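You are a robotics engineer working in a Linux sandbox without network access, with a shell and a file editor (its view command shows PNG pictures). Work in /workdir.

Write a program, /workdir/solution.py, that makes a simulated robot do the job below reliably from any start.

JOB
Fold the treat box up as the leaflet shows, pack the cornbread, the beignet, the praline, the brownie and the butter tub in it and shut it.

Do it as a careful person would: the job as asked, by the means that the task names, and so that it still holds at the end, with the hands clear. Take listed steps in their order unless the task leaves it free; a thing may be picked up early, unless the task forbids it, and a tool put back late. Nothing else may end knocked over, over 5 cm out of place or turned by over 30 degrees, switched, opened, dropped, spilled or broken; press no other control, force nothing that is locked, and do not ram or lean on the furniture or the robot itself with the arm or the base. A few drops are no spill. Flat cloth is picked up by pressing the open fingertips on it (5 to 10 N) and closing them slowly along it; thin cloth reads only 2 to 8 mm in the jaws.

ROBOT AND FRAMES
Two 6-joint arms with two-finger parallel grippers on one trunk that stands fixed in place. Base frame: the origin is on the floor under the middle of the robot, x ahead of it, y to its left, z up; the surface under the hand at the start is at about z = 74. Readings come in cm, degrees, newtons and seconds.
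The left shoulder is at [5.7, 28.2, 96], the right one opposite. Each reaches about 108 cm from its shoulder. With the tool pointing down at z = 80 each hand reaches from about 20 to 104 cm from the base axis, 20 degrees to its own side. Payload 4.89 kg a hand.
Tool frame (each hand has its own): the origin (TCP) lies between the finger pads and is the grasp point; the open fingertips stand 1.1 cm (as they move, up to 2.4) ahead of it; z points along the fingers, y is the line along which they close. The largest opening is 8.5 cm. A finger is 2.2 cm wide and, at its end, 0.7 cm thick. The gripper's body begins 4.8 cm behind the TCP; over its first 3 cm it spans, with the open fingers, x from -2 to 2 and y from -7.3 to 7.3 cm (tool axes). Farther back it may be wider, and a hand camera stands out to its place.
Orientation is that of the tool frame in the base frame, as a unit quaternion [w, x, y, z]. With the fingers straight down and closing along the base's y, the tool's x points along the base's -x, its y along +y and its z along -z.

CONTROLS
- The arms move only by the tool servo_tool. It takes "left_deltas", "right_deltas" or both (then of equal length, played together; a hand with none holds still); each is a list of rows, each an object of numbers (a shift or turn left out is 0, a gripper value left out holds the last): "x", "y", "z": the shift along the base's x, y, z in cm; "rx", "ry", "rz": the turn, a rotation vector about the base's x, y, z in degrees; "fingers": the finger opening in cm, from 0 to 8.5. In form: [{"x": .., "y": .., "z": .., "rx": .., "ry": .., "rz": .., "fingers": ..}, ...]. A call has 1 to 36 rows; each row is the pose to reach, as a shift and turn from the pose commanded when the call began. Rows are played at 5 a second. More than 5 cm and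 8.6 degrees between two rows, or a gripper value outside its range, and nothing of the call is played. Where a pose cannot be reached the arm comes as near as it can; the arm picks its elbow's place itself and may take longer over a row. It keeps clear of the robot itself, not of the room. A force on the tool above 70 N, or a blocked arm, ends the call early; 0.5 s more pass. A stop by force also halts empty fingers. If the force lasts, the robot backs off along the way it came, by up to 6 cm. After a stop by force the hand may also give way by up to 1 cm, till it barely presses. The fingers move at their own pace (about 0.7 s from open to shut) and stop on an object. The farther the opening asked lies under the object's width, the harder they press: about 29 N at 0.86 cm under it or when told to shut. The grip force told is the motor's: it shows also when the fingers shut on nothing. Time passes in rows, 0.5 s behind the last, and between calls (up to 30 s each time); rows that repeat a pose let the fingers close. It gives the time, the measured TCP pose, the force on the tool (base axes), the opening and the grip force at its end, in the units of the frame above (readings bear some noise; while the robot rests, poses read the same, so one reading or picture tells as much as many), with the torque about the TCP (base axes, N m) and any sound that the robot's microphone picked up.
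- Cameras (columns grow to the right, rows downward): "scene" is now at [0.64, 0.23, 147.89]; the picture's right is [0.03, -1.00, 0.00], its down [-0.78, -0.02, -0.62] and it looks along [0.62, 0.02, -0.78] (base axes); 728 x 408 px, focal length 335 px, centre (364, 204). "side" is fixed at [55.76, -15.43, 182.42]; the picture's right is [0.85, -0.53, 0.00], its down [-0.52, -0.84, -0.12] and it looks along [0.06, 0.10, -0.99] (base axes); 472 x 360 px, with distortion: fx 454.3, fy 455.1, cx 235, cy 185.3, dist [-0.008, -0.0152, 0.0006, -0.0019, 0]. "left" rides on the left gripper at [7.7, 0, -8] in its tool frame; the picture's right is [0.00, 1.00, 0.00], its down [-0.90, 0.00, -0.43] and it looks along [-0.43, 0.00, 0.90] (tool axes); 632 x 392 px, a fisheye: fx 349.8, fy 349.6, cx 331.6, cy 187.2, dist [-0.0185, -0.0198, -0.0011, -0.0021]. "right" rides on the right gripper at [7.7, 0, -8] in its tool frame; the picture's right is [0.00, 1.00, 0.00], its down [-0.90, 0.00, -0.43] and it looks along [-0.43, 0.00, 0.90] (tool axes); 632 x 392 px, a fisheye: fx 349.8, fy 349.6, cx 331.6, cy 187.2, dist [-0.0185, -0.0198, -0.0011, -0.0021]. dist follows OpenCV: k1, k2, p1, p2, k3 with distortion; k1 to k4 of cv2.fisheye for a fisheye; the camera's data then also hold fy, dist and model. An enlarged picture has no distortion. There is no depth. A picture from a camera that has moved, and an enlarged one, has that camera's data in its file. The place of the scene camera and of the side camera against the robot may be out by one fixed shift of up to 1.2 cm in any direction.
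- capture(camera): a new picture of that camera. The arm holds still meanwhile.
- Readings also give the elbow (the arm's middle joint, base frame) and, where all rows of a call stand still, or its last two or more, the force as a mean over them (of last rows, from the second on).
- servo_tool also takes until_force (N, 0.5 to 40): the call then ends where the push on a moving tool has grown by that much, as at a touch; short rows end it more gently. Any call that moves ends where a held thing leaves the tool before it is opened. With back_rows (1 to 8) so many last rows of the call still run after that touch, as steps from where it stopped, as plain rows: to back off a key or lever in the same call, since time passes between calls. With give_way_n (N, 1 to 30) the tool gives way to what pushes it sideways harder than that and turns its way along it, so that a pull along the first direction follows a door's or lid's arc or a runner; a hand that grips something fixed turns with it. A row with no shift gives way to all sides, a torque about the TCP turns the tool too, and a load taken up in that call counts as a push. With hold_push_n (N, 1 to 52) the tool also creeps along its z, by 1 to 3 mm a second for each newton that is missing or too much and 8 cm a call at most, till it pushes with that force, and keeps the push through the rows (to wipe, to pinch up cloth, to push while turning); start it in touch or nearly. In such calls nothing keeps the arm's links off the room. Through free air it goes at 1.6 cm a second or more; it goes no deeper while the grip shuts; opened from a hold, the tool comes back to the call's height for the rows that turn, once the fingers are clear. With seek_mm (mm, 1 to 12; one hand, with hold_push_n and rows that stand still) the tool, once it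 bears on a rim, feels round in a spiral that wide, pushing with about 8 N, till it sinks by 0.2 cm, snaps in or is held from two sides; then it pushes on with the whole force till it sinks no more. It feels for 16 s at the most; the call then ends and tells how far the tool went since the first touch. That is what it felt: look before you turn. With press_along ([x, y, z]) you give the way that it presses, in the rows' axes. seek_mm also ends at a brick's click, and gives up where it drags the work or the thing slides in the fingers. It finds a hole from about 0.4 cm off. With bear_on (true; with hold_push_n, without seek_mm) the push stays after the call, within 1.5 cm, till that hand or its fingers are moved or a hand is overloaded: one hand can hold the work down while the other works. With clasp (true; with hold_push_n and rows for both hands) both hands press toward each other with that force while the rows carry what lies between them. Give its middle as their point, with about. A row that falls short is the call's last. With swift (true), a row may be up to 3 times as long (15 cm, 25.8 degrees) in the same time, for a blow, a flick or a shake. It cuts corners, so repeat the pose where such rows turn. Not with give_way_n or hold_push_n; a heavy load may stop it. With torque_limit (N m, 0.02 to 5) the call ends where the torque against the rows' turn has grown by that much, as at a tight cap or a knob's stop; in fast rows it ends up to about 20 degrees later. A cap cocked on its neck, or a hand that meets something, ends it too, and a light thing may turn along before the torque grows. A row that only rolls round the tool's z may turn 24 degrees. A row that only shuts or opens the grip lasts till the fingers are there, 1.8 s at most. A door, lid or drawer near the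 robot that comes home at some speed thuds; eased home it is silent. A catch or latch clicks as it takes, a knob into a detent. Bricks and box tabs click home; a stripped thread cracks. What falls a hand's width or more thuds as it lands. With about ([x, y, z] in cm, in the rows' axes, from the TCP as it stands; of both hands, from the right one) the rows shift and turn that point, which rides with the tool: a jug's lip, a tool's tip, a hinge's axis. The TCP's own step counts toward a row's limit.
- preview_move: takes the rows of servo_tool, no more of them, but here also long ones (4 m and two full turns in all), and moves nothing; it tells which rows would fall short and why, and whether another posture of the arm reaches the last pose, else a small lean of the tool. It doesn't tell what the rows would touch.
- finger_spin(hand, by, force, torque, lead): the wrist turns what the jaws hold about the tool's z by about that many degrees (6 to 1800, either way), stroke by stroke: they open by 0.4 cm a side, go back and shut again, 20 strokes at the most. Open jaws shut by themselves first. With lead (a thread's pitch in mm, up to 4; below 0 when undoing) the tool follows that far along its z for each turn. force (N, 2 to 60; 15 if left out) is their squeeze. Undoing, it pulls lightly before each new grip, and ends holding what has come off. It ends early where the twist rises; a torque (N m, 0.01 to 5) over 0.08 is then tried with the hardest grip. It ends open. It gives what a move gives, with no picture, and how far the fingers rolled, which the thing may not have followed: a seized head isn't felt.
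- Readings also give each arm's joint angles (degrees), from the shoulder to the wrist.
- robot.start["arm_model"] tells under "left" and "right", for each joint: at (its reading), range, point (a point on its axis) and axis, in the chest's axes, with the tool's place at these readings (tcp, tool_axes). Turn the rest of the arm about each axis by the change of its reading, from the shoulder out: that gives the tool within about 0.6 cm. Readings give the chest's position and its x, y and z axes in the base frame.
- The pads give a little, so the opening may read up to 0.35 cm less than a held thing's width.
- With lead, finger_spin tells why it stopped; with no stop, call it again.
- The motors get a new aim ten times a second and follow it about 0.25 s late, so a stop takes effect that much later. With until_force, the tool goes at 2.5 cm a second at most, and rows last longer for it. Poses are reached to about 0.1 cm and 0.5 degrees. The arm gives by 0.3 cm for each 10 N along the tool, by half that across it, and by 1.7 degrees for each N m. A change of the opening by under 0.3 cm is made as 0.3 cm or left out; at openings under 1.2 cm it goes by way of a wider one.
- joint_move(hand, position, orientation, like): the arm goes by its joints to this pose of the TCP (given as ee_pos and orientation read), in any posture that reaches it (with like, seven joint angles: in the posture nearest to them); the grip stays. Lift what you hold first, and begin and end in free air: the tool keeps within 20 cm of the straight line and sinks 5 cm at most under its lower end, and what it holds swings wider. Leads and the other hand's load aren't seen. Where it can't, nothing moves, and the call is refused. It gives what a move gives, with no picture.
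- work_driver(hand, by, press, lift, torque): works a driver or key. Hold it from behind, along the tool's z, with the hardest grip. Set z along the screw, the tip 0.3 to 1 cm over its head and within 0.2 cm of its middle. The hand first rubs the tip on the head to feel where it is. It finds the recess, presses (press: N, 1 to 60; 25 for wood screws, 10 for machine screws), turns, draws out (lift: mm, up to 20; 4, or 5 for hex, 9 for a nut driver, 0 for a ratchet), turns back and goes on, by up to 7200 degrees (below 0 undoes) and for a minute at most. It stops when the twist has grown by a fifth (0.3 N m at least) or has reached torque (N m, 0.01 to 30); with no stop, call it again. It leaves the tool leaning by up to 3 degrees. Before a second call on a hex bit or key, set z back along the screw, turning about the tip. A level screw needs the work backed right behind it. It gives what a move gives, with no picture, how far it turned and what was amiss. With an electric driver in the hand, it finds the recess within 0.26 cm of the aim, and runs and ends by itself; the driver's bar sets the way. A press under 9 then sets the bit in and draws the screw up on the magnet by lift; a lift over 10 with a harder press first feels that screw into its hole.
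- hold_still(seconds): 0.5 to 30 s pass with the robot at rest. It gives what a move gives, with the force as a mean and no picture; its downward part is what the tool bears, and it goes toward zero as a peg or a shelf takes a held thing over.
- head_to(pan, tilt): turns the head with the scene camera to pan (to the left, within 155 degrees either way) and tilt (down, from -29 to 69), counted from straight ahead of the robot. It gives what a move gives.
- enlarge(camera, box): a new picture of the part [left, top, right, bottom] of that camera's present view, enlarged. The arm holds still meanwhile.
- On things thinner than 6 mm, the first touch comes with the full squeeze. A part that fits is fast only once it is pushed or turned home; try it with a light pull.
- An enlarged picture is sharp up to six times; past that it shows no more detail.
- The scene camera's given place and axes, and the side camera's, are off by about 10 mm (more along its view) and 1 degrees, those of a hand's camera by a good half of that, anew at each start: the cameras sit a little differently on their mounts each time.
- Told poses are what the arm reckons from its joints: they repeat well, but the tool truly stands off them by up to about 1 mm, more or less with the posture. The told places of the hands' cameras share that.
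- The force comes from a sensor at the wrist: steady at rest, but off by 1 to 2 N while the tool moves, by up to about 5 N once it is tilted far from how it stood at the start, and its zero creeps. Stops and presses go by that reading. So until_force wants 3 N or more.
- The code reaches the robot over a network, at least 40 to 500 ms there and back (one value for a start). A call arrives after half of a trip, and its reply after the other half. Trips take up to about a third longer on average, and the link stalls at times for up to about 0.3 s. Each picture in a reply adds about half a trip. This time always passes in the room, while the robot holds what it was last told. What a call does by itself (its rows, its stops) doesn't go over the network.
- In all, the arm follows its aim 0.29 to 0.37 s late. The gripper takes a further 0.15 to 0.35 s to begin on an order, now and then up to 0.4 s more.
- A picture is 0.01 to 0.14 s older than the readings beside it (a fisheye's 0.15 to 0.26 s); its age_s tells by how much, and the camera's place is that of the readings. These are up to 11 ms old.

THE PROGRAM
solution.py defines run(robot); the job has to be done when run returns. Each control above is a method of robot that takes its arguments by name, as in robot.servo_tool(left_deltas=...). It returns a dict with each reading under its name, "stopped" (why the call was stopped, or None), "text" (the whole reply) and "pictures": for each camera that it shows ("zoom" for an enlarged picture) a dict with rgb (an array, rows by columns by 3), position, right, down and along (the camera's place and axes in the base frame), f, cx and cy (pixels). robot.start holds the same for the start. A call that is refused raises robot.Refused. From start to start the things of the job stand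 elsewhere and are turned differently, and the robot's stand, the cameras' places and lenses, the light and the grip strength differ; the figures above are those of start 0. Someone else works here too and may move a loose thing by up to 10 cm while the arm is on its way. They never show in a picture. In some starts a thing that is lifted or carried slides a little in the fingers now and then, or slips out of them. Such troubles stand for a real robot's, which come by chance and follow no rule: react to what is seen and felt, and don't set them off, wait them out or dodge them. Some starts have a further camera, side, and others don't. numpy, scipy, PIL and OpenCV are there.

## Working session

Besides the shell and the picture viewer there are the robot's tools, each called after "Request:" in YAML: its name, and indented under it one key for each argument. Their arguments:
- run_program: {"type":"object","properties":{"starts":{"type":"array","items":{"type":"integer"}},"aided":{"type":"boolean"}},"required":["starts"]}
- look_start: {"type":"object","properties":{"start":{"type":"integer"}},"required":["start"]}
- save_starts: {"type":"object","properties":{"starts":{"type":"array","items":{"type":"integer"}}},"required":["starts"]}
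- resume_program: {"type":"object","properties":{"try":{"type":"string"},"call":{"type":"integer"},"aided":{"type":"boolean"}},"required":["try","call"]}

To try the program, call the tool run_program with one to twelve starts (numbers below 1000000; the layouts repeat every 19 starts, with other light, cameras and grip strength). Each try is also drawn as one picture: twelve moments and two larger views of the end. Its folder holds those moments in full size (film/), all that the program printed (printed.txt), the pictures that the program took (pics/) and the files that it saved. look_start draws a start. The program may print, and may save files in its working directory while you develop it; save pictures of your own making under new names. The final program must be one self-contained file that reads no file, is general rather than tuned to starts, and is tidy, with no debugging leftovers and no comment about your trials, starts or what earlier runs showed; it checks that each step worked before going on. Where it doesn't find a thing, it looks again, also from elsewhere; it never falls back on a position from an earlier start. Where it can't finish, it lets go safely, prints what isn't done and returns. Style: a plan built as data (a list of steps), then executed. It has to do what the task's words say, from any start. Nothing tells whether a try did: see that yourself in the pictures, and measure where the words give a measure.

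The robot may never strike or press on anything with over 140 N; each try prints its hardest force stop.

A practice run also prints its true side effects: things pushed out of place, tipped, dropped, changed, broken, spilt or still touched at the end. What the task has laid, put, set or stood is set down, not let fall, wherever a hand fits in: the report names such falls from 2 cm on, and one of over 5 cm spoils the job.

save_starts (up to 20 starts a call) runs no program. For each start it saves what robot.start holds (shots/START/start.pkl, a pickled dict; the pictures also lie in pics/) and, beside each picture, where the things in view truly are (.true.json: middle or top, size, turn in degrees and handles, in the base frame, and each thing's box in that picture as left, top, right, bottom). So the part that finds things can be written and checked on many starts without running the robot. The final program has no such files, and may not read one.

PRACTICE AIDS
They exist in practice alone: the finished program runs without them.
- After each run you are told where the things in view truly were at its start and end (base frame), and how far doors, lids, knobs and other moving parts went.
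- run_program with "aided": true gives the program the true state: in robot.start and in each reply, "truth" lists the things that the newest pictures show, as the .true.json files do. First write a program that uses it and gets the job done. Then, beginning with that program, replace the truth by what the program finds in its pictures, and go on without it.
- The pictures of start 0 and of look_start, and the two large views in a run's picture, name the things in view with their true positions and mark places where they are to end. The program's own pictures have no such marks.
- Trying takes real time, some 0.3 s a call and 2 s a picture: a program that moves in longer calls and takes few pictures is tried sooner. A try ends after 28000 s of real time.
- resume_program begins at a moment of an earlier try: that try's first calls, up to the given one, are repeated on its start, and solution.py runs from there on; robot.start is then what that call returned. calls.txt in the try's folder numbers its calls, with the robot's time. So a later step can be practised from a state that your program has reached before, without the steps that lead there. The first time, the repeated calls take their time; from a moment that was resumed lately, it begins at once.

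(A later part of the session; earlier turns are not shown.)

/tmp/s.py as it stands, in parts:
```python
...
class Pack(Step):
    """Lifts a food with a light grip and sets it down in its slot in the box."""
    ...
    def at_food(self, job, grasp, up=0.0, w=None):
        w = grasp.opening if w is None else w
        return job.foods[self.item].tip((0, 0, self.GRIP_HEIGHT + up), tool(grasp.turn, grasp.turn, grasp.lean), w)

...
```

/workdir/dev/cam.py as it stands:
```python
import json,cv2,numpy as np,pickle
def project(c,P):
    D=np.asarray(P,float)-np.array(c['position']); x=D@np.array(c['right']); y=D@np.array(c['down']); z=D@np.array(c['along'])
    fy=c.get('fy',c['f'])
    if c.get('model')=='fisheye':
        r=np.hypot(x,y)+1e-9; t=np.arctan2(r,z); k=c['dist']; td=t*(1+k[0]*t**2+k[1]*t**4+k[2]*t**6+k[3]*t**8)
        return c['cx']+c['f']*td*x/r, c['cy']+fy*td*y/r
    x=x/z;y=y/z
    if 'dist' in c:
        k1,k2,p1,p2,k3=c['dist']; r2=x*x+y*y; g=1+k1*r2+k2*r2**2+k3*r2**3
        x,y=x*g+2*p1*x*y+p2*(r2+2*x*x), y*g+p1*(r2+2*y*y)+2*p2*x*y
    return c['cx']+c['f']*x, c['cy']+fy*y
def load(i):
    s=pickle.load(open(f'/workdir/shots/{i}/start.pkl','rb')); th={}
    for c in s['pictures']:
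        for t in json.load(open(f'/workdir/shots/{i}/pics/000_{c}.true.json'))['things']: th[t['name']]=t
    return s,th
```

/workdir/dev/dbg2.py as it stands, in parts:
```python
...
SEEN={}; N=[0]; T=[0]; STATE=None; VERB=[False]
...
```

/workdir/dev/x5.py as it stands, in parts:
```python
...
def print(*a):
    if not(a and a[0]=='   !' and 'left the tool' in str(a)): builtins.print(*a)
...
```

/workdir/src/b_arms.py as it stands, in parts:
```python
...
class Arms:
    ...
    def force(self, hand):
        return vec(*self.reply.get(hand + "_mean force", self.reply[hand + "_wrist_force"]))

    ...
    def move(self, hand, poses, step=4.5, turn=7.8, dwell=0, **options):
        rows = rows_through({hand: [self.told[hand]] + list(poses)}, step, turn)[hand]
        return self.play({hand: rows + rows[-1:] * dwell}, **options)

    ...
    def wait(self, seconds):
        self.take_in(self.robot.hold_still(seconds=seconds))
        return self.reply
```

```bash
cd /workdir; cat src/b_arms.py; cat dev/dbg2.py dev/mk2.sh
```

```text
# ---------------------------------------------------------------- the arms

JOINT_LIMITS = vec((-165, -90, 10, -60, 15, -170), (165, 107, 158, 268, 165, 170))
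# The balls that the robot keeps apart: the link that they lie on, how far along it, and their radius.
LINK_BALLS = vec(*((link, along, radius) for link, (first, last, count, radius) in enumerate((
    (4.2, 13.5, 3, 9.6), (4, 39.4, 9, 6.2), (-2.3, 11.1, 4, 7.4), (1, 39, 10, 6.2), (0, 8.5, 3, 7.2), (-3.1, 10.2, 6, 4.5),
    (-3.3, 11, 6, 4.4))) for along in np.linspace(first, last, count)))
BODY_BALLS = [(0, 0, -7.6, 3.0), (-3.4, 0, -10.5, 2.7), (5, 0, -10.8, 2.0), (8.2, 0, -10.3, 2.6)]
FINGER_BALLS, HAND_BALLS = 6, 14


def arm_joints(hand, pose):
    """The joint angles at a pose, and where the links begin and point; None where it is out of reach."""
    mirror = vec(1, -1 if hand == "left" else 1, 1)
    shoulder = vec(6, -42, 96)
    along, across = mirror * pose.R[:, 2], mirror * pose.R[:, 0]
    wrist = mirror * pose.p - 24.21 * along
    away = np.hypot(*(wrist - shoulder)[:2])
    if away <= 14:
        return None
    q1 = np.radians(heading(wrist - shoulder)) - np.arcsin(13.4 / away)
    ahead, aside = vec(np.cos(q1), np.sin(q1), 0), vec(-np.sin(q1), np.cos(q1), 0)
    roll = np.arcsin(np.clip(-along @ aside, -0.999, 0.999))
    up = -(along + np.sin(roll) * aside)
    pitch = np.arctan2(up @ ahead, up[2])
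    link = np.cos(pitch) * ahead - np.sin(pitch) * Z
    bend = wrist - 10 * link
    far, high = (bend - shoulder) @ ahead, (bend - shoulder)[2]
    fold = (far ** 2 + high ** 2 - 42.5 ** 2 - 39.2 ** 2) / (2 * 42.5 * 39.2)
    if abs(fold) > 1:
        return None
    q3 = np.arccos(fold)
    q2 = np.arctan2(far, high) - np.arctan2(39.2 * np.sin(q3), 42.5 + 39.2 * fold)
    q6 = np.arctan2(link @ np.cross(along, across), -link @ across)
    elbow = shoulder + 0.7 * aside + 42.5 * (np.sin(q2) * ahead + np.cos(q2) * Z)
    starts = [shoulder, shoulder + 13.8 * aside, elbow + 13.1 * aside, elbow - 1.6 * aside, bend - 12.7 * aside, bend, wrist]
    ways = [aside, (elbow - shoulder - 0.7 * aside) / 42.5, -aside, (bend - 12.7 * aside - elbow) / 39.2, aside, link, along]
    return np.degrees([q1, q2, q3, q2 + q3 - pitch, roll + np.pi / 2, q6]), np.array([starts, ways]) * mirror


def arm_balls(hand, pose):
    """Balls (x, y, z, radius) that cover an arm, its fingers first, or None where it cannot take the pose."""
    found = arm_joints(hand, pose)
    if found is None or (found[0] < JOINT_LIMITS[0]).any() or (found[0] > JOINT_LIMITS[1]).any():
        return None
    half, tip = pose.w / 2, tip_length(pose.w)
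    balls = [(0, s * (half + 0.45), tip - h, 1.1) for h in (1.1, 2.4, 3.7) for s in (1, -1)]
    balls += [(0, s * (half + 1.4), tip - 5.6, 1.9) for s in (1, -1)]
    balls += [(0, s * (4.5 + 0.2 * half), -6.4, 1.9) for s in (1, -1)]
    balls = vec(*balls, *BODY_BALLS)
    balls[:, :3] = balls[:, :3] @ pose.R.T + pose.p
    starts, ways = found[1][:, LINK_BALLS[:, 0].astype(int)]
    return np.vstack([balls, np.column_stack([starts + LINK_BALLS[:, 1:2] * ways, LINK_BALLS[:, 2]])])


def hand_balls(pose):
    """Smaller balls that follow the fingers and their linkage closely, and those of the gripper's body."""
    half, tip = pose.w / 2, tip_length(pose.w)
    joint, knuckle, crank = (half + 0.77, tip - 4.45), (half + 2.57, tip - 5.1), (5.55 + 0.17 * half, -6.35 - 0.56 * half)
    balls = [(x, s * y, z, radius) for a, b, wide, radius in (
        ((half + 0.38, tip - 0.4), (half + 0.38, tip - 3.7), 0.7, 0.45), ((half + 0.9, tip - 2.4), joint, 0.8, 0.6),
        (joint, knuckle, 0.8, 0.6), (joint, (1.32, -7.75), 1.4, 0.6), (knuckle, crank, 0.6, 0.6), (crank, (3.06, -8.35), 0.6, 0.7))
        for y, z in np.linspace(a, b, 5) for x in (wide, -wide) for s in (1, -1)]
    balls = vec(*balls, *BODY_BALLS)
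    return np.c_[balls[:, :3] @ pose.R.T + pose.p, balls[:, 3]]


def gap(a, b):
    """The room between two sets of balls; the second may be bare points."""
    return (cdist(a[:, :3], b[:, :3]) - a[:, 3:] - (b[:, 3] if b.shape[1] > 3 else 0)).min()


def between(hand, a, b, step, turn):
    """Poses from a to b in even rows; the hand spins the way that its last joint allows."""
    def tilt_and_spin(pose):
        axis = np.cross(Z, -pose.R[:, 2])
        tilt = axis * np.degrees(np.arccos(np.clip(-pose.R[2, 2], -1, 1))) / max(np.linalg.norm(axis), 1e-9)
        spin = heading(-(turned(-tilt) @ pose.R)[:, 0])
        found = arm_joints(hand, pose)
        if found is not None:
            joints = (found[0][0] - found[0][5]) * (-1 if hand == "left" else 1)
            spin = joints + wrap(spin - joints)
        return tilt + spin * Z

    first, last = tilt_and_spin(a), tilt_and_spin(b)
    count = max(1, int(np.ceil(max(np.linalg.norm(b.p - a.p) / step, np.linalg.norm(last - first) / turn) - 1e-6)))

    def at(f):
        now = first + f * (last - first)
        return Pose(a.p + f * (b.p - a.p), turned(now * (1, 1, 0)) @ turned(now * Z) @ DOWN, a.w + f * (b.w - a.w))
    return at, count


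def rows_through(paths, step=4.5, turn=7.8):
    """Rows that lead each hand through its poses, the hands keeping pace with each other."""
    rows = {hand: [] for hand in paths}
    for i in range(1, max(map(len, paths.values()))):
        legs = {hand: between(hand, path[min(i - 1, len(path) - 1)], path[min(i, len(path) - 1)], step, turn)
                for hand, path in paths.items()}
        count = max(n for _, n in legs.values())
        for hand, (at, _) in legs.items():
            rows[hand] += [at(k / count) for k in range(1, count + 1)]
    return rows


def nearest_on(poses, point):
    """The pose on the line through these poses that is nearest to a point."""
    found = []
    for a, b in zip(poses, poses[1:]):
        leg = b.p - a.p
        found.append(b._replace(p=a.p + leg * np.clip((point - a.p) @ leg / max(leg @ leg, 1e-9), 0, 1)))
    return min(found, key=lambda pose: np.linalg.norm(pose.p - point))


class Room:
    """The fixed things. The table's frame has x inward from its front edge and y = 0 at the leaflet's middle."""

    def __init__(self, table):
        self.table = table

    def clearance(self, balls):
        """How far an arm is from the room and from the robot's own stand and shoulder."""
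        if balls is None:
            return -20.0
        depth, along, height = self.table.into(balls[:, :3]).T
        radius = np.minimum(balls[:, 3], 6.5)

        def outside(*beyond):
            beyond = np.array(beyond)
            return np.linalg.norm(np.maximum(beyond, 0), axis=0) + np.minimum(beyond.max(0), 0) - radius

        slope = ((22.4 - depth) * 26.5 + height * 16.6) / np.hypot(26.5, 16.6)
        gaps = [outside(39.0 - depth, height - 14.4), outside(45 - depth, -22 - along), outside(53 - depth),
                outside(slope, height - 26.7, np.abs(along) - 21.2),
                outside(depth - 21, np.abs(along + 7) - 12.5, height - 3.4)[FINGER_BALLS:],
                outside(height)[FINGER_BALLS:], outside(balls[:, 0] - 15, balls[:, 2] - 82)]
        return min(*(g.min() for g in gaps), gap(balls[:HAND_BALLS], balls[HAND_BALLS:HAND_BALLS + 5]))


class Arms:
    """Moves the two arms and keeps track of what they were told."""

    def __init__(self, robot):
        self.robot, self.reply = robot, robot.start
        self.told = {hand: self.pose(hand) for hand in HANDS}
        self.carrying, self.clicks = False, 0

    def take_in(self, reply):
        self.reply = reply
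        self.clicks += sum(line.count("click") for line in reply["text"].splitlines() if "heard" in line)

    def pose(self, hand):
        w, x, y, z = self.reply[hand + "_orientation"]
        return Pose(vec(*self.reply[hand + "_ee_pos"]), Rotation.from_quat([x, y, z, w]).as_matrix(),
                    float(np.clip(self.reply[hand + "_grip_width"], 0, 8.5)))

    def force(self, hand):
        return vec(*self.reply.get(hand + "_mean force", self.reply[hand + "_wrist_force"]))

    def fingertip(self, hand, part=(0, 0, 0)):
        pose = self.pose(hand)
        return pose.p + pose.R @ (vec(*part) + tip_length(pose.w) * Z)

    def take_as_told(self, hand):
        """After pressing, the pose that was told is not known exactly; in free air it is where the hand is."""
        self.told[hand] = self.pose(hand)._replace(w=self.told[hand].w)

    def play(self, rows, **asked):
        """Plays rows of poses and tells whether a touch that was asked for ended them."""
        for first in range(0, max(map(len, rows.values())), 36):
            options = dict(asked)
            chunk = {hand: poses[first:first + 36] for hand, poses in rows.items()}
            for hand, poses in chunk.items():
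                told = self.told[hand]
                options[hand + "_deltas"] = [
                    dict(zip(("x", "y", "z", "rx", "ry", "rz", "fingers"),
                             map(float, np.r_[pose.p - told.p, rotvec_of(pose.R @ told.R.T), np.clip(pose.w, 0, 8.5)])))
                    for pose in poses]
            self.take_in(self.robot.servo_tool(**options))
            text, stopped = self.reply["text"], self.reply["stopped"]
            fell_short = "out of reach" in text
            touched = bool(stopped) and "as much as was asked" in text
            for hand, poses in chunk.items():
                if touched:
                    self.told[hand] = nearest_on([self.told[hand]] + poses, self.pose(hand).p)
                elif stopped or fell_short or "hold_push_n" in options:
                    self.told[hand] = self.pose(hand)._replace(w=poses[-1].w)
                else:
                    self.told[hand] = poses[-1]
            if touched:
                return True
            if stopped and "left the tool" in stopped and not self.carrying:
                row = int(re.search(r"row (\d+)", stopped).group(1))
                return self.play({hand: poses[min(first + row, len(poses)) - 1:] for hand, poses in rows.items()}, **asked)
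            if stopped or fell_short:
                raise Trouble(f"a move ended early ({stopped or 'out of reach'})")
        return False

    def move(self, hand, poses, step=4.5, turn=7.8, dwell=0, **options):
        rows = rows_through({hand: [self.told[hand]] + list(poses)}, step, turn)[hand]
        return self.play({hand: rows + rows[-1:] * dwell}, **options)

    def lower(self, hand, pose, step, force):
        """Lowers a hand toward a pose and tells whether it met something. The force is believed only at rest."""
        idle, height = self.force(hand)[2], np.inf
        while self.move(hand, [pose], step=step, dwell=1, until_force=force):
            self.wait(0.5)
            if self.force(hand)[2] - idle > 1.5 or height - self.pose(hand).p[2] < 0.06:
                return True
            height = self.pose(hand).p[2]
        return False

    def wait(self, seconds):
        self.take_in(self.robot.hold_still(seconds=seconds))
        return self.reply


import pickle, base64, time
np.set_printoptions(precision=2, suppress=True, linewidth=200)
SEEN={}; N=[0]; T=[0]; STATE=None; VERB=[False]
def key(n): return n[10:].replace('left','far').replace('right','near').replace('lid wing','wing').replace('lid flap','flap')
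def short(n): return ''.join(w[0] for w in n.split()) if ' ' in n else n
def true_angles(): return {key(n):t['now'] for n,t in SEEN.items() if n.startswith('treat box ') and 'now' in t and t['n']>=N[0]-3}
def true_box():
    b=SEEN.get("treat box"); return b and Frame((*b["centre"][:2],74),b["yaw"]+180)
def off(F,G,per=360): return f"{G.into(F.origin)[:2]}{wrap(F.yaw-G.yaw,per):+.1f}" if G else "?"
def true_food(n):
    t=SEEN.get(n); return t and Frame((*t['centre'][:2],74.8),t['yaw'])
class Counting:
    def __init__(s,robot):
        s.r=robot; s.start=robot.start; s.Refused=robot.Refused; s.note(robot.start)
    def note(s,r):
        for t in r.get("truth") or []: SEEN[t["name"]]=dict(t,n=N[0])
        T[0]=r.get("t",T[0])
    def __getattr__(s,k):
        if k.startswith('__'): raise AttributeError(k)
        def f(**kw):
            r=getattr(s.r,k)(**kw); N[0]+=1; s.note(r)
            bad=[l[:110] for l in r["text"].split("\n") if any(w in l for w in("leant","its limit","out of reach","heard"))]
            if r.get("stopped") and "as much as was asked" not in r["text"] and "left the tool" not in r["stopped"]: bad.append(r["stopped"][:90])
            if bad: print("   !",N[0],bad)
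            return r
        return f
def wrapm(cls,name,after):
    old=getattr(cls,name)
    def new(self,*a,**k):
        r=old(self,*a,**k); after(r,self,*a,**k); return r
    setattr(cls,name,new)
LASTM=[0,0]
def _m(r,self,box,angles,within=0.25): LASTM[:]=[r,int(np.sum(np.abs(self.misfit(box,angles))<4))]
wrapm(Outline,'match',_m)
def _i(r,job,unsure=()):
    ta=true_angles(); o=[f"{short(n)}{job.angles.get(n,0):.0f}/{ta[n]:.0f}" if n in ta else f"{short(n)}{job.angles.get(n,0):.0f}" for n in PANELS if n in unsure or (n in ta and abs(ta[n]-job.angles.get(n,0))>7)]
    print(f"   saw {off(job.box,true_box())} m{LASTM[0]:.2f}/{LASTM[1]}",*o)
wrapm(Job,'inspect',_i)
wrapm(Job,'confirm_box',lambda r,job:(LASTM[0]<0.75 or LASTM[1]<100) and print(f"   confirm m{LASTM[0]:.2f}/{LASTM[1]} {off(job.box,true_box())}"))
wrapm(Survey,'attempt',lambda r,s,job:print(f"   survey {off(job.box,true_box())} m{LASTM[0]:.2f} box",job.room.table.into(job.box.origin)[:2],round(wrap(job.box.yaw-job.room.table.yaw)),"board",off(job.board,true_food('teal cutting board'),90)))
REH=[0]
_bp=Slide.best_place
def _best(self,job):
    REH[0]=1; r=_bp(self,job); REH[0]=0; print("   goal",job.room.table.into(r.origin)[:2],round(wrap(r.yaw-job.room.table.yaw))); return r
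Slide.best_place=_best
def _st(s,self,job):
    def d(P): R=job.box.R.T@P.R; return f"cam{heading(R[:,0]):.0f} lean{np.degrees(np.arccos(np.clip(-R[2,2],-1,1))):.0f}@{heading(-R[:,2]):.0f}"
    if not REH[0] and (VERB[0] or s.room<1): print(f"   stance {s.room:.1f}",*((s.hand,d(s.work.poses[0]),"hold",job.box.into(s.hold.poses[1].p+s.hold.poses[1].R[:,2]*2.4)[:2].round(0),d(s.hold.poses[1])) if s.hand else ()))
wrapm(Fold,'stance',_st)
wrapm(Slide,'review',lambda r,s,job:r or print('   off goal',s.goal and off(job.box,s.goal)))
wrapm(Pack,'hover',lambda r,s,job:[print(f"   hover {off(job.foods[s.item],true_food(s.item),90)} {g.hand} score{g.score:.1f} turn{g.turn} lean{g.lean} open{g.opening:.1f}") for g in r[:1]])
wrapm(Pack,'grip',lambda w,s,job,g:print(f"   grip {w:.2f} reads {job.arms.pose(g.hand).w:.2f} {job.arms.reply[g.hand+'_finger_force']}N"))
def _pk(r,s,job):
    t=SEEN.get(s.item)
    if t: print("   put",r,job.box.into(t['centre'])-(*s.food.slot[:2],0),*(['tilt',t['tilt']] if t['tilt'] else []))
wrapm(Pack,'review',_pk)
def zoom(job,p=(0,0,2),rad=14,cam="scene"):
    c=job.robot.capture(camera=cam)["pictures"][cam]
    d=job.box.out(p)-c["position"]; z=d@c["along"]
    u=c["cx"]+c["f"]*(d@c["right"])/z; v=c["cy"]+c["f"]*(d@c["down"])/z; k=rad*c["f"]/z; H,W=c["rgb"].shape[:2]
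    job.robot.enlarge(camera=cam,box=[int(max(0,u-k*W/H)),int(max(0,v-k)),int(min(W,u+k*W/H)),int(min(H,v+k))])
def pack(x):
    if isinstance(x,Frame): return ('F',x.origin,x.yaw)
    if isinstance(x,Room): return ('R',pack(x.table))
    if isinstance(x,Camera): return ('C',x.__dict__)
    if isinstance(x,Pose): return ('P',*x)
    if isinstance(x,dict): return {k:pack(v) for k,v in x.items()}
    return x
def unpack(x):
    if isinstance(x,dict): return {k:unpack(v) for k,v in x.items()}
    if isinstance(x,tuple):
        if x[0]=='C': c=Camera(1,1); c.__dict__.update(x[1]); return c
        return {'F':Frame,'P':Pose,'R':lambda t:Room(unpack(t))}[x[0]](*x[1:])
    return x
def edit_plan(plan): return plan
def run(robot):
    job=Job(Counting(robot)); plan=edit_plan(make_plan()); first=0
    if STATE:
        first,N[0],d,told,job.arms.clicks=pickle.loads(base64.b64decode(STATE)); job.__dict__.update(unpack(d)); job.arms.told=unpack(told); job.packed=job.packed or {}
    for i,step in list(enumerate(plan))[first:]:
        pickle.dump((i,N[0],pack({k:v for k,v in job.__dict__.items() if k not in('robot','arms')}),pack(job.arms.told),job.arms.clicks),open(f"state{i}.pkl","wb"))
        print(f"{i} {step.name[:34]} #{N[0]} t{T[0]:.0f}")
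        if not carry_out(job,step): print("GAVE UP"); survives(job,Job.back_off); break
    else: print("ALL DONE",f"t{T[0]:.0f}")
    if job.box: zoom(job)
def tlog(job,*what,names=("front wall","wall top","inner wall")):
    ta=true_angles(); h=[h for h in HANDS if job.arms.pose(h).p[2]<90]
    print("    ",*what,*[f"{short(n)}{ta[n]:.1f}" for n in names if n in ta],off(true_box(),job.box) if true_box() else '',*[f"{k[0]}F{np.round(job.arms.force(k)@job.box.R,1)} w{job.arms.pose(k).w:.2f}" for k in h])
wrapm(Job,'hold_down',lambda r,job,hand,pose,force=20:r and r>0.2 and print(f"   held {r:.2f} high"))
wrapm(EdgeLift,'pry',lambda r,s,arms,hand,at,h,idle,force:r or print(f"   pry {force} slipped"))
#!/bin/bash
# mk2.sh [extra.py|-] [run_dir state_index]
cd /workdir; cat src/[a-g]_*.py dev/dbg2.py > solution.py
if [ -n "$1" ] && [ "$1" != "-" ]; then cat $1 >> solution.py; fi
if [ -n "$2" ]; then python3 - "$2" "$3" <<'PY'
import sys,base64,glob,pickle
d=glob.glob(f'/workdir/runs/{sys.argv[1]}*')[0]; f=glob.glob(f'{d}/**/state{sys.argv[2]}.pkl',recursive=True)[0]
b=open(f,'rb').read(); print(d,'call',pickle.loads(b)[1])
open('/workdir/solution.py','a').write(f'STATE={base64.b64encode(b)!r}\n')
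PY
fi
```

```bash
cd /workdir; cat src/c_vision.py; cat dev/fake2.py
```

```text
# ---------------------------------------------------------------- seeing

COLOUR_AXES = vec((1, 0, -1), (-0.5, 1, -0.5), (1 / 3, 1 / 3, 1 / 3)).T.astype(np.float32)
LOOK_SPREAD = vec(0.15, 0.06, 0.25, 0.07)


def grown(mask, pixels):
    """A mask widened by so many pixels, or narrowed if they are below 0."""
    disc = cv2.getStructuringElement(cv2.MORPH_ELLIPSE, (2 * abs(pixels) + 1,) * 2)
    return (cv2.dilate if pixels > 0 else cv2.erode)(mask.astype(np.uint8), disc) > 0


class Camera:
    """What is learnt about a camera: its shift and turn on its mount, and the colour that it gives the table."""

    def __init__(self, shift_doubt, turn_doubt):
        self.doubt = np.repeat([shift_doubt, turn_doubt], 3)
        self.mount = np.zeros(6)
        self.table_colour = None


class Picture:
    """A picture whose colours are told as warmth, greenness and lightness beyond those of the blue table."""

    def __init__(self, data, camera):
        self.data, self.camera = data, camera
        self.focal, self.centre = vec(data["f"], data.get("fy", data["f"])), vec(data["cx"], data["cy"])
        colour = np.log(cv2.GaussianBlur(data["rgb"].astype(np.float32), (0, 0), 0.8) + 4) @ COLOUR_AXES
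        if camera.table_colour is None:
            blueness = cv2.blur(-colour[..., 0] - 3 * colour[..., 1], (9, 9))
            camera.table_colour = np.median(colour[blueness > np.percentile(blueness, 97) - 0.15], axis=0)
        self.colour = colour - camera.table_colour
        warm, green = self.colour[..., 0], self.colour[..., 1]
        self.warm = warm > 0.5
        self.blue = (warm < 0.3) & (green < 0.08)
        self.teal = (warm < 0.35) & (green > 0.18)
        self.solid = (warm > 0.35) & (self.colour[..., 2] > -0.9)
        self.card = (warm > 0.76) & (warm < 1.25) & (green > 0.02) & (green < 0.22)

    def place(self, mount=None):
        """Where the camera truly was, and its axes."""
        mount = self.camera.mount if mount is None else mount
        axes = np.column_stack([self.data[name] for name in ("right", "down", "along")])
        return self.data["position"] + axes @ mount[:3], axes @ turned(mount[3:])

    def stretch(self, angle):
        """How far from the centre the lens puts a ray, in focal lengths for each radian that it is off the axis."""
        if self.data.get("model") == "fisheye":
            return np.polyval([*self.data["dist"][::-1], 1], angle ** 2)
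        return np.tan(angle) / angle

    def sample(self, values, points):
        """The values of a map over the picture at a grid of points in the room; 0 where these are out of view."""
        eye, axes = self.place()
        local = (points - eye) @ axes
        aside = np.linalg.norm(local[..., :2], axis=-1, keepdims=True) + 1e-9
        angle = np.minimum(np.arctan2(aside, local[..., 2:]), 1.2)
        pixels = self.centre + self.focal * local[..., :2] / aside * angle * self.stretch(angle)
        return cv2.remap(values.astype(np.float32), pixels.astype(np.float32), None, cv2.INTER_LINEAR)

    def rays(self, mask, most):
        """Directions, in the camera's axes, of the pixels of a mask."""
        pixels = np.argwhere(mask)[:, ::-1]
        offsets = (pixels[::len(pixels) // most + 1] - self.centre) / self.focal
        aside = np.linalg.norm(offsets, axis=1, keepdims=True) + 1e-9
        angle = np.arctan(aside)
        for _ in range(12):
            angle = (angle + aside / self.stretch(angle)) / 2
        return np.c_[offsets / aside * np.sin(angle), np.cos(angle)]

    def border(self, region, inside, outside, most=600):
        """Rays to the border of a region where it has the one colour just inside and the other just outside."""
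        solid = grown(grown(inside, -1), 4) & grown(grown(outside, -2), 6)
        return self.rays(region & ~grown(region, -1) & solid, most)

    def on_level(self, rays, height):
        """The points where rays meet a level plane."""
        eye, axes = self.place()
        ways = rays @ axes.T
        return eye + ways * (height - eye[2]) / np.minimum(ways[:, 2:], -0.01)

    def misfit(self, rays, frame, faces, mount=None):
        """How far each ray passes outside the joint outline of convex polygons; below 0 it passes inside."""
        eye, axes = self.place(mount)
        eye, counts = frame.into(eye), [len(face) for face in faces]
        spokes = np.vstack(faces) - eye
        firsts = np.cumsum([0] + counts[:-1])
        following = np.arange(1, len(spokes) + 1)
        following[firsts + counts - 1] = firsts
        normals = np.cross(spokes, spokes[following])
        inward = np.sum(normals * np.repeat(np.add.reduceat(spokes, firsts), counts, axis=0), axis=1)
        normals /= (np.linalg.norm(normals, axis=1) * np.where(inward > 0, -1, 1))[:, None]
        beyond = np.maximum.reduceat(normals @ (rays @ axes.T @ frame.R).T, firsts)
        return beyond.min(0) * np.linalg.norm(spokes.mean(0))


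def grid(frame, reach, cell):
    """A square grid of points round a frame's origin: its columns go along x, its rows along y."""
    steps = np.arange(-round(reach / cell), round(reach / cell) + 1) * cell
    return frame.out(np.stack(np.meshgrid(steps, steps, [0]), -1)[:, :, 0])


def search(views, faces, around, reach, turns, cell=0.5, ring=2.0, allowed=None, neutral=0.0):
    """The frame near another in which the polygons cover most votes for them and are ringed by most against.

    Each view is a picture and a map of votes over it. With several, the polygons have to lie flat on the table.
    """
    eye = around.into(views[0][0].place()[0])

    def shadow(face, turn):
        rays = face @ turned(turn * Z).T - eye
        return (eye - rays * eye[2] / rays[:, 2:])[:, :2]

    half = int((max(np.abs(shadow(face, turn)).max() for face in faces for turn in turns) + ring) / cell) + 1
    points = grid(around, reach + half * cell, cell)
    seen = np.max([picture.sample(votes, points) for picture, votes in views], axis=0) - neutral
    if allowed is not None:
        seen *= allowed(points)
    found = []
    for turn in turns:
        shape = np.zeros((2 * half + 1,) * 2, np.uint8)
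        for face in faces:
            cv2.fillConvexPoly(shape, np.round(shadow(face, turn) / cell + half).astype(np.int32), 1)
        scores = cv2.matchTemplate(seen, np.float32(2.0 * shape - grown(shape, round(ring / cell))), cv2.TM_CCORR)
        _, score, _, (column, row) = cv2.minMaxLoc(scores)
        found.append((score * cell ** 2, turn, row + half, column + half))
    score, turn, row, column = max(found)
    return Frame(points[row, column], around.yaw + turn), score


def settle(misfit, start, spread, scales=(0.6, 0.2, 0.07)):
    """The values, within about their spread of the start, that leave the least misfit; stray points count little."""
    change = np.zeros(len(start))
    for scale in scales:
        change = least_squares(lambda c: np.r_[misfit(start + c * spread), 0.1 * c], change, loss="cauchy",
                               f_scale=scale, ftol=1e-3, max_nfev=15).x
    return start + change * spread


def refine(picture, rays, faces, frame, scales=(0.6, 0.2, 0.07)):
    """The frame near this one in which the outline of the polygons meets the rays best."""
    rays = rays[np.abs(picture.misfit(rays, frame, faces)) < 4 * scales[0]]
    return moved(frame, settle(lambda change: picture.misfit(rays, moved(frame, change), faces),
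                               np.zeros(3), vec(1, 1, 5), scales))


def find_table(picture):
    """Roughly where the table stands, by its blue top and the cutting board on it."""
    table, score = search([(picture, picture.blue | picture.teal & (picture.colour[..., 1] > 0.22))], TABLE_TOP,
                          Frame((35, 15, TABLE_HEIGHT), 0), 45, range(-60, 61, 3), cell=1, ring=5)
    if score < 1000:
        raise Trouble("the table is not in view")
    return table


def fit_table(pictures, table, box):
    """The table's frame by its long edges and by the leaflet on it, as any of the pictures shows them round the blank."""
    def allowed(points):
        off_blank = (np.abs(box.into(points)[..., :2] - (0, -6.5)) > (14.5, 25.5)).any(-1)
        return off_blank & (np.abs(table.into(points)[..., 1] + 41) < 47)

    views = [(picture, 1.0 * (picture.blue | picture.teal)) for picture in pictures]
    return search(views, TABLE_TOP, table, 12, np.arange(-5, 5.1, 0.5), ring=4, allowed=allowed, neutral=0.5)[0]


def find_board(picture, table):
    board, score = search([(picture, picture.teal * 1.0 - picture.blue)], BOARD, moved(table, (12, 0, 0)), 25,
                          range(-90, 90, 4), cell=0.8)
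    if score < 100:
        raise Trouble("the cutting board is not in view")
    return refine(picture, picture.border(picture.colour[..., 1] > 0.16, picture.teal, picture.blue), BOARD, board)


def find_box(picture, table, angles):
    """Roughly where the box lies on the table, with its creases at these angles."""
    faces = card_faces(angles)
    box, score = search([(picture, picture.card * 1.0 - picture.blue)], faces, moved(table, (20, -40, 0)), 30,
                        range(-180, 180, 4), cell=0.8, allowed=lambda points: np.abs(table.into(points)[..., 0] - 21) < 21)
    if score < 150:
        raise Trouble("the box is not in view")
    return refine(picture, picture.border(picture.warm, picture.card, picture.blue), faces, box)


class Outline:
    """The card's border against the table in some pictures, near where the box is thought to be."""

    def __init__(self, pictures, table, box, angles):
        self.views = []
        for picture in pictures:
            rays = picture.border(picture.warm, picture.card, picture.blue)
            on_table = np.abs(table.into(picture.on_level(rays, TABLE_HEIGHT))[:, 0] - 20) < 18.8
            self.views.append((picture, rays[on_table & (picture.misfit(rays, box, card_faces(angles)) < 7)]))

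    def misfit(self, box, angles, mounts=None):
        faces = card_faces(angles)
        return np.concatenate([picture.misfit(rays, box, faces, mounts and mounts[picture.camera])
                               for picture, rays in self.views])

    def match(self, box, angles, within=0.25):
        """The share of the border that such a box explains."""
        misfit = np.abs(self.misfit(box, angles))
        return np.sum(misfit < within) / max(np.sum(misfit < 4), 60)

    def calibrate(self, box):
        """Fits the flat blank and, with it, how each camera sits on its mount."""
        cameras = list({picture.camera: None for picture, _ in self.views})

        def mounts(values):
            return dict(zip(cameras, values[3:].reshape(-1, 6)))

        values = settle(lambda values: self.misfit(moved(box, values), {}, mounts(values)), np.zeros(3 + 6 * len(cameras)),
                        np.concatenate([(1, 1, 2)] + [camera.doubt for camera in cameras]), (1.0, 0.3, 0.07))
        for camera, mount in mounts(values).items():
            camera.mount = mount
        return moved(box, values)

    def scan(self, box, thought, unsure):
        """The angles with each unsure crease tried all the way round; where it does not show, it is as thought."""
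        def cost(name, angle):
            return np.minimum(np.abs(self.misfit(box, {**angles, name: angle})), 0.6).sum() + 0.12 * abs(angle - thought[name])

        angles = dict(thought)
        for name in unsure:
            angles[name] = min([thought[name], *range(-36 if "ear" in name else 0, 130, 4)], key=lambda angle: cost(name, angle))
        return angles

    def fit(self, box, thought, unsure):
        """The box's place and angles."""
        thought = {**dict.fromkeys(unsure, 0), **thought}
        angles = self.scan(box, thought, unsure)
        box = moved(box, settle(lambda change: self.misfit(moved(box, change), angles), np.zeros(3), vec(1, 1, 3), (1.0, 0.3)))
        angles = self.scan(box, thought, unsure)
        values = settle(lambda values: self.misfit(moved(box, values), dict(zip(angles, values[3:]))),
                        vec(0, 0, 0, *angles.values()), vec(1, 1, 3, *[0.5] * len(angles)), (0.3, 0.08))
        return moved(box, values), dict(zip(angles, values[3:]))


def fit_food(picture, food, around, reach):
    """Where a food lies near a place, and the share of its outline that is seen there."""
    faces = food_faces(food)
    unlike = np.linalg.norm((picture.colour - food.look[:3]) / (0.45, 0.14, 0.9), axis=-1)
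    votes = picture.solid * np.exp(-unlike ** 2 / 2) - 0.6 * (picture.teal | picture.blue)
    place, _ = search([(picture, votes)], faces, around, reach, range(-45, 45, 9), cell=0.2, ring=0.8)
    rays = picture.border(picture.colour[..., 0] > 0.35, picture.solid, picture.teal | picture.blue, 3000)
    place = refine(picture, rays, faces, place, (0.2, 0.07))
    seen = place.into(picture.on_level(rays[np.abs(picture.misfit(rays, place, faces)) < 0.25], place.origin[2] + 1))
    return place, len({heading(point) // 10 for point in seen}) / 36


def find_foods(picture, names, around, allowed):
    """Where on the table these foods lie: lumps of their size are told apart by their looks."""
    cell = 0.3
    points = grid(Frame(around.out(1.8 * Z), around.yaw), 30, cell)
    apart = np.linalg.norm(grid(Frame((0, 0, 0), 0), 3.9, cell), axis=-1)
    seen = picture.sample(picture.solid * 1.0 - (picture.teal | picture.blue), points)
    scores = cv2.filter2D(seen, -1, (1.0 * (apart < 2.2) - (np.abs(apart - 3.3) < 0.4)) * cell ** 2) * allowed(points)
    lumps, looks, doubts = [], [], []
    while scores.max() > 16 and len(lumps) < 10:
        lumps.append(points[np.unravel_index(scores.argmax(), scores.shape)])
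        doubts.append([max(0, 28 - scores.max()) / 5])
        scores[np.linalg.norm(points - lumps[-1], axis=-1) < 3.6] = 0
        colours = picture.sample(picture.colour, grid(Frame(lumps[-1], 0), 1.2, 0.1)).reshape(-1, 3)
        looks.append(np.r_[np.median(colours, axis=0), np.ptp(np.percentile(colours[:, 2], (10, 90))) / 2])
    if not lumps:
        return {}
    unlike = np.hypot(cdist(looks / LOOK_SPREAD, [FOODS[name].look for name in names] / LOOK_SPREAD), doubts)
    return {names[j]: lumps[i] for i, j in zip(*linear_sum_assignment(unlike ** 2)) if unlike[i, j] < 3.5}


def find_in_box(picture, food, box, taken):
    """Where a food lies on the floor of the box, away from the places that others have taken; None if it is not there."""
    def allowed(points):
        on_floor = (np.abs(box.into(points)[..., :2]) < (8.8, 7.3)).all(-1)
        return on_floor & np.all([np.linalg.norm(points - place.origin, axis=-1) > 2.5 for place in taken], axis=0)

    floor, hue = Frame(box.out(CARD * Z), box.yaw), picture.colour[..., :2] / LOOK_SPREAD[:2]
    card = np.median(picture.sample(hue, grid(floor, 6.5, 0.5)), axis=(0, 1))
    votes = np.linalg.norm(hue - card, axis=-1) - np.linalg.norm(hue - food.look[:2] / LOOK_SPREAD[:2], axis=-1)
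    place, score = search([(picture, np.clip(2 * votes, -1, 1))], food_faces(food), floor, 7, range(-45, 45, 5),
                          cell=0.15, ring=0.75, allowed=allowed)
    return place if score > 17 else None
"dry run without physics or pictures"
import sys,json,time,io,contextlib; sys.path.insert(0,'/workdir/dev')
from cam import load
import os; os.chdir('/tmp')
exec(open('/workdir/solution.py').read())
L=pickle.load(open('/workdir/dev/layouts.pkl','rb')); CUR={}
class Fake:
    Refused=RuntimeError
    def __init__(s,i):
        st,th=load(i); s.start=dict(st); s.t=0; CUR.update(i=i,th=th)
        s.P={h:(vec(*st[h+'_ee_pos']),DOWN,8.5) for h in HANDS}
    def rep(s,stop=None):
        r=dict(s.start); r['t']=s.t; r['text']='as much as was asked' if stop else ''; r['stopped']=stop
        for h,(p,R,w) in s.P.items():
            q=Rotation.from_matrix(R).as_quat(); r[h+'_ee_pos']=p; r[h+'_orientation']=[q[3],*q[:3]]; r[h+'_grip_width']=w; r[h+'_finger_force']=3.5
        return r
    def servo_tool(s,**kw):
        touch=kw.get('until_force')==4
        for h in HANDS:
            rows=kw.get(h+'_deltas')
            if not rows: continue
            A=np.array([[r[k] for k in('x','y','z','rx','ry','rz')] for r in rows]); A=np.vstack([np.zeros(6),A])
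            assert len(rows)<=36 and np.linalg.norm(np.diff(A[:,:3],axis=0),axis=1).max()<=5.0
            Rs=Rotation.from_rotvec(np.radians(A[:,3:])); assert np.degrees((Rs[1:]*Rs[:-1].inv()).magnitude()).max()<=8.6
            f=0.6 if touch else 1
            p,R,w=s.P[h]; s.P[h]=(p+f*A[-1,:3],turned(f*A[-1,3:])@R,rows[-1]['fingers']); n=len(rows)
        s.t+=n*.2+.9
        return s.rep('touch' if touch else None)
    def capture(s,**kw): s.t+=.5; return s.rep()
    def hold_still(s,seconds): s.t+=seconds+.3; return s.rep()
    enlarge=head_to=capture
class Outline:
    def __init__(s,*a): pass
    def match(s,*a): LASTM[:]=1,999; return 1
    def calibrate(s,b): return b
    def fit(s,b,a,u): return b,{**dict.fromkeys(u,0),**a}
class Pic:
    card=blue=warm=0; border=lambda *a:0
Job.picture=lambda s,c:Pic()
fit_table=lambda p,t,b:t; find_in_box=lambda p,food,box,t:moved(box,food.slot); find_table=lambda p:Frame(*L[CUR['i']]['table']); find_box=lambda *a:Frame(*L[CUR['i']]['box']); find_board=lambda *a:Frame(*L[CUR['i']]['board'])
search=lambda v,f,a,*k:(a,0); refine=lambda p,r,f,a:a
find_foods=lambda p,names,*a:{n:vec(*CUR['th'][n]['centre']) for n in names}
def fit_food(p,food,a,r):
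    t=CUR['th'][[n for n in FOODS if FOODS[n] is food][0]]; return Frame(a.origin,t['yaw']),1
EdgeLift.bear_on_edge=lambda s,*a:s.length-0.3
Job.hold_down=(lambda f:lambda *a:(f(*a),0)[1])(Job.hold_down)
K=[0]
def _f(s,h): K[0]+=1; return vec(0,0,5.0)
Arms.force=_f
EdgeLift.feel_table=lambda s,*a:(0.0,vec(0,0,0))
wrapm(LockFront,'attempt',lambda r,s,job:setattr(job.arms,'clicks',2))
zoom=lambda *a:0
def one(i):
    t=time.time(); SEEN.clear(); N[0]=0; b=io.StringIO()
    with contextlib.redirect_stdout(b): run(Fake(i))
    out=[]; 
    open(f"/tmp/dry{i}.txt","w").write(b.getvalue())
    for l in b.getvalue().splitlines():
        if l.startswith("   stance") and float(l.split()[1])>=1: continue
        if l[0].isdigit(): step=l.split()[0]
        elif not any(w in l for w in('saw','survey','grip')) or len(sys.argv)>2:
            if 'hover' in l and 'score1.' in l and 'lean0' in l: continue
            out.append(step+':'+' '.join(l.split()))
    return f"L{i} cpu{time.time()-t:.0f} calls{N[0]} "+' | '.join(out)
from multiprocessing import Pool
with Pool(2) as p:
    for r in p.imap(one,eval(sys.argv[1])): print(r,flush=True)
```

```bash
cd /workdir; ls runs | tail -30; ls runs/075_start57 | head -50; grep -n "grip\|hover\|put\|pack" runs/075_start57/printed.txt; grep -h -A3 "pack the praline" runs/*/printed.txt | grep grip | sort | uniq -c | sort -k3 | head -40
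```

```text
059_start20
059_start21
059_start23
059_start25
059_start26
059_start27
059_start28
061_start27
062_start27
063_start27
064_start23
065_start14
066_start14
067_start38
067_start40
067_start41
067_start48
067_start50
067_start56
068_start48
069_start41
070_start41
071_start40
072_start48
073_start40
074_start40
075_start57
075_start59
075_start64
075_start67
calls.txt
film
film.png
pics
printed.txt
solution.py
state0.pkl
state1.pkl
state10.pkl
state11.pkl
state12.pkl
state13.pkl
state14.pkl
state15.pkl
state16.pkl
state17.pkl
state18.pkl
state19.pkl
state2.pkl
state20.pkl
state21.pkl
state22.pkl
state3.pkl
state4.pkl
state5.pkl
state6.pkl
state7.pkl
state8.pkl
state9.pkl
46:17 pack the cornbread #398 t954
47:   hover [ 0.07 -0.06]-0.1 left score1.1 turn0 lean0 open6.4
48:   grip 4.44 reads 4.51 2.3N
49:   put True [-0.    0.06  1.3 ]
50:18 pack the beignet #422 t1008
51:   hover [ 0.07 -0.14]+2.5 right score0.7 turn270 lean0 open6.1
52:   grip 4.40 reads 4.48 5.5N
53:   put True [-0.16 -0.2   1.4 ]
54:19 pack the praline #443 t1052
55:   hover [ 0.2  -0.25]-1.4 right score1.1 turn90 lean0 open6.1
56:   grip 3.75 reads 3.85 3.6N
57:   put True [0.1  0.06 1.1 ]
58:20 pack the brownie #476 t1118
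59:   hover [0.15 0.  ]-0.3 left score1.0 turn0 lean0 open6.0
60:   grip 3.95 reads 3.92 1.4N
61:   put True [ 0.09 -0.05  1.2 ]
62:21 pack the butter tub #494 t1157
63:   hover [0.22 0.13]-7.1 right score1.0 turn15 lean0 open6.3
64:   grip 4.30 reads 4.40 3.6N
65:   put True [-0.07  0.12  1.3 ]
      1    grip 3.75 reads 3.85 3.6N
      1    grip 3.83 reads 3.91 5.5N
      1    grip 3.83 reads 3.95 3.3N
      1    grip 4.00 reads 4.11 5.6N
      1    grip 4.00 reads 4.12 3.7N
      1    grip 4.00 reads 4.16 3.1N
      1    grip 4.05 reads 4.12 4.8N
      1    grip 4.05 reads 4.14 3.7N
      1    grip 4.05 reads 4.17 3.3N
      1    grip 4.05 reads 4.20 2.6N
      1    grip 4.05 reads 4.20 3.8N
      1    grip 4.05 reads 4.20 4.8N
      1    grip 4.05 reads 4.20 5.4N
      1    grip 4.05 reads 4.32 5.9N
      1    grip 4.05 reads 4.37 6.9N
      1    grip 4.08 reads 4.11 5.1N
      1    grip 4.08 reads 4.12 4.7N
      1    grip 4.25 reads 4.31 1.0N
```

```bash
cd /workdir; sed -n 440,475p runs/075_start57/calls.txt | cut -c1-260; cat dev/x4.py
```

```text
440 1047.3 s servo_tool
441 1051.2 s servo_tool
442 1052.5 s hold_still
443 1052.9 s capture
444 1057.7 s servo_tool
445 1059.8 s servo_tool
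446 1060.2 s capture
447 1061.8 s servo_tool
448 1064.8 s servo_tool
449 1066.5 s servo_tool
450 1068.6 s servo_tool
451 1069.8 s servo_tool
452 1071.2 s hold_still
453 1073.3 s servo_tool
454 1075.7 s servo_tool
455 1077.0 s hold_still
456 1078.8 s servo_tool
457 1081.2 s servo_tool
458 1082.4 s servo_tool
459 1083.7 s hold_still
460 1085.5 s servo_tool
461 1087.8 s servo_tool
462 1089.0 s servo_tool
463 1090.3 s hold_still
464 1092.5 s servo_tool
465 1094.7 s servo_tool
466 1096.1 s hold_still
467 1098.2 s servo_tool
468 1099.8 s servo_tool
469 1102.6 s servo_tool
470 1104.4 s servo_tool
471 1107.6 s servo_tool
472 1109.6 s servo_tool
473 1111.6 s servo_tool
474 1116.8 s servo_tool
475 1118.2 s hold_still
class Over(Step):
    name="over"
    def attempt(s,job): job.look(left=views("left",job.box.out((0,-1,0)),0,(26,22)))
    def review(s,job): return True
ATTEMPTS=3
def edit_plan(p): return p[:2]+p[17:22]+[Over()]
```

```bash
cd /workdir; python3 - <<'E'
import json,glob,collections
S=collections.defaultdict(set)
for f in glob.glob('shots/*/pics/*.true.json')+glob.glob('shots/*/*.true.json'):
    d=json.load(open(f))
    th=d if isinstance(d,list) else d.get('things',d)
    for t in th:
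        if t['name'] in('praline','beignet','cornbread','brownie','butter tub'): S[t['name']].add(tuple(t['size']))
print(S)
E
cat > dev/x9.py <<'E'
def _g(self, job, grasp):
    arms, hand, (widest, narrowest, squeeze) = job.arms, grasp.hand, self.food.grip
    self.grips += 1
    for w in WS:
        arms.move(hand, [self.at_food(job, grasp, 0, w + 0.5)], dwell=3)
        arms.move(hand, [self.at_food(job, grasp, 0, w)], dwell=4)
        r1=arms.reply; r2=arms.wait(0.5)
        print("   ",w,[(r[hand+"_grip_width"],r[hand+"_finger_force"]) for r in (r1,r2)], np.round(arms.force(hand),1), {k:v for k,v in SEEN.get(self.item,{}).items() if k not in('box','name','n')})
    return w
Pack.grip=_g
WS=[4.08,4.0,3.92]
def edit_plan(p): return p[:20]
E
dev/mk2.sh dev/x9.py 075_start57 19
```

```text
defaultdict(<class 'set'>, {'cornbread': {(4.6, 4.6, 2.3)}, 'beignet': {(4.7, 4.5, 2.4)}, 'praline': {(4.3, 4.1, 1.8)}, 'brownie': {(4.2, 4.2, 2.1)}, 'butter tub': {(4.5, 4.5, 2.3)}})
/workdir/runs/075_start57 call 443
```

Request:
resume_program:
  try: "075_start57"
  call: 443
  aided: true

```text
start 57: the program ran to its end; ended at 1108 s after 28 calls; force stops 0; side effects: none; picture: runs/076_start57/film.png
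truly, at the start (base frame, cm): treat box middle [77.2, -12.7, 74.1], turned -167.0 degrees; cornbread middle [38.9, 13.5, 75.9], turned -42.0 degrees; treat box inside top [77.3, -12.8, 74.2], turned -167.0 degrees; beignet middle [50.0, 1.9, 76.0], turned -43.0 degrees; praline middle [47.6, 16.3, 75.7], turned -26.0 degrees; brownie middle [44.4, 7.7, 75.8], turned -52.0 degrees; butter tub middle [53.1, 10.5, 75.9], turned -46.0 degrees; box leaflet middle [58.8, 30.4, 87.3], turned -45.0 degrees; treat box right side middle [66.2, -15.3, 74.1], turned to -0.0 degrees (shut 90.0, open 0.0); treat box right front ear middle [63.9, -5.4, 74.1], turned to -0.0 degrees (shut 90.0, open 0.0); teal cutting board middle [47.3, 10.5, 74.4], turned -46.0 degrees; treat box right back ear middle [68.6, -25.1, 74.1], turned to 0.0 degrees (shut 90.0, open 0.0); treat box right lid wing middle [71.9, -34.9, 74.1], turned to 0.0 degrees (shut 90.0, open 0.0); treat box front wall middle [74.9, -2.8, 74.1], turned to -0.0 degrees (shut 90.0, open 0.0); treat box back wall middle [79.6, -22.6, 74.1], turned to -0.0 degrees (shut 90.0, open 0.0); treat box wall top middle [74.2, 0.1, 74.1], turned to -0.0 degrees (shut 90.0, open 0.0)
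truly, at the end (base frame, cm): treat box middle [69.1, -4.4, 74.1], turned -145.0 degrees; cornbread middle [74.4, -6.0, 75.3], turned -54.0 degrees; treat box inside top [69.2, -4.5, 74.2], turned -145.0 degrees; beignet middle [69.1, -10.0, 75.4], turned -144.0 degrees; praline middle [64.5, -5.7, 75.1], turned -55.0 degrees; brownie middle [44.4, 7.7, 75.8], turned -52.0 degrees; butter tub middle [53.1, 10.5, 75.9], turned -46.0 degrees; treat box lid flap middle [78.2, -17.5, 92.6], turned to 59.9 degrees (shut 90.0, open 0.0); treat box left lid wing middle [82.8, -10.3, 85.4], turned to 99.6 degrees (shut 90.0, open 0.0); treat box lid middle [77.3, -16.2, 84.2], turned to 23.0 degrees (shut 90.0, open 0.0); treat box right lid wing middle [69.8, -19.3, 85.4], turned to 98.9 degrees (shut 90.0, open 0.0); treat box wall top middle [65.0, 1.6, 79.5], turned to 87.6 degrees (shut 90.0, open 0.0); treat box left back ear middle [77.9, -7.1, 76.7], turned to 90.0 degrees (shut 90.0, open 0.0); treat box left side middle [76.2, 0.5, 76.8], turned to 91.2 degrees (shut 90.0, open 0.0); treat box back wall middle [74.5, -12.2, 75.9], turned to 42.6 degrees (shut 90.0, open 0.0); treat box right back ear middle [68.6, -13.5, 76.7], turned to 91.0 degrees (shut 90.0, open 0.0)
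truly, parts that move: treat box right side turns from 90 (shut) to 0 (open) degrees: -0 at the start, -0 to 156.7 on the way, 91.1 at the end; treat box right front ear turns from 90 (shut) to 0 (open) degrees: -0 at the start, -56 to 154.3 on the way, 89.6 at the end; treat box right back ear turns from 90 (shut) to 0 (open) degrees: 0 at the start, -55.9 to 154.3 on the way, 91 at the end; treat box right lid wing turns from 90 (shut) to 0 (open) degrees: 0 at the start, -0.1 to 167.8 on the way, 98.9 at the end; treat box front wall turns from 90 (shut) to 0 (open) degrees: -0 at the start, -0.4 to 90.5 on the way, 89.5 at the end; treat box back wall turns from 90 (shut) to 0 (open) degrees: -0 at the start, -1.6 to 42.6 on the way, 42.6 at the end; treat box wall top turns from 90 (shut) to 0 (open) degrees: -0 at the start, -0.2 to 103.2 on the way, 87.6 at the end; treat box lid turns from 90 (shut) to 0 (open) degrees: -0 at the start, -0.1 to 46.4 on the way, 23 at the end
19 pack the praline #443 t1053
   hover [ 0.19 -0.25]-0.9 right score1.1 turn90 lean0 open6.1
    4.08 [(4.11, 0.3), (4.11, 0.8)] [ 1.4  0.  -0.5] {'centre': [47.7, 16.1, 75.7], 'size': [4.3, 4.1, 1.8], 'yaw': -27.0, 'tilt': 0, 'foot_top_z': [74.8, 76.6]}
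    4.0 [(4.03, 1.3), (4.03, 0.9)] [ 0.6 -0.4 -0.4] {'centre': [47.7, 16.1, 75.7], 'size': [4.3, 4.1, 1.8], 'yaw': -27.0, 'tilt': 0, 'foot_top_z': [74.8, 76.6]}
    3.92 [(3.96, 1.0), (3.96, 1.0)] [ 0.8 -0.3 -0.2] {'centre': [47.7, 16.1, 75.7], 'size': [4.3, 4.1, 1.8], 'yaw': -27.0, 'tilt': 0, 'foot_top_z': [74.8, 76.6]}
   put True [ 0.13 -0.08  1.1 ]
ALL DONE t1106
```

```bash
cd /workdir; sed -i 's/^WS=.*/WS=[4.08,4.0,3.915,3.83,3.75]/' dev/x9.py; dev/mk2.sh dev/x9.py 075_start57 19
```

```text
/workdir/runs/075_start57 call 443
```

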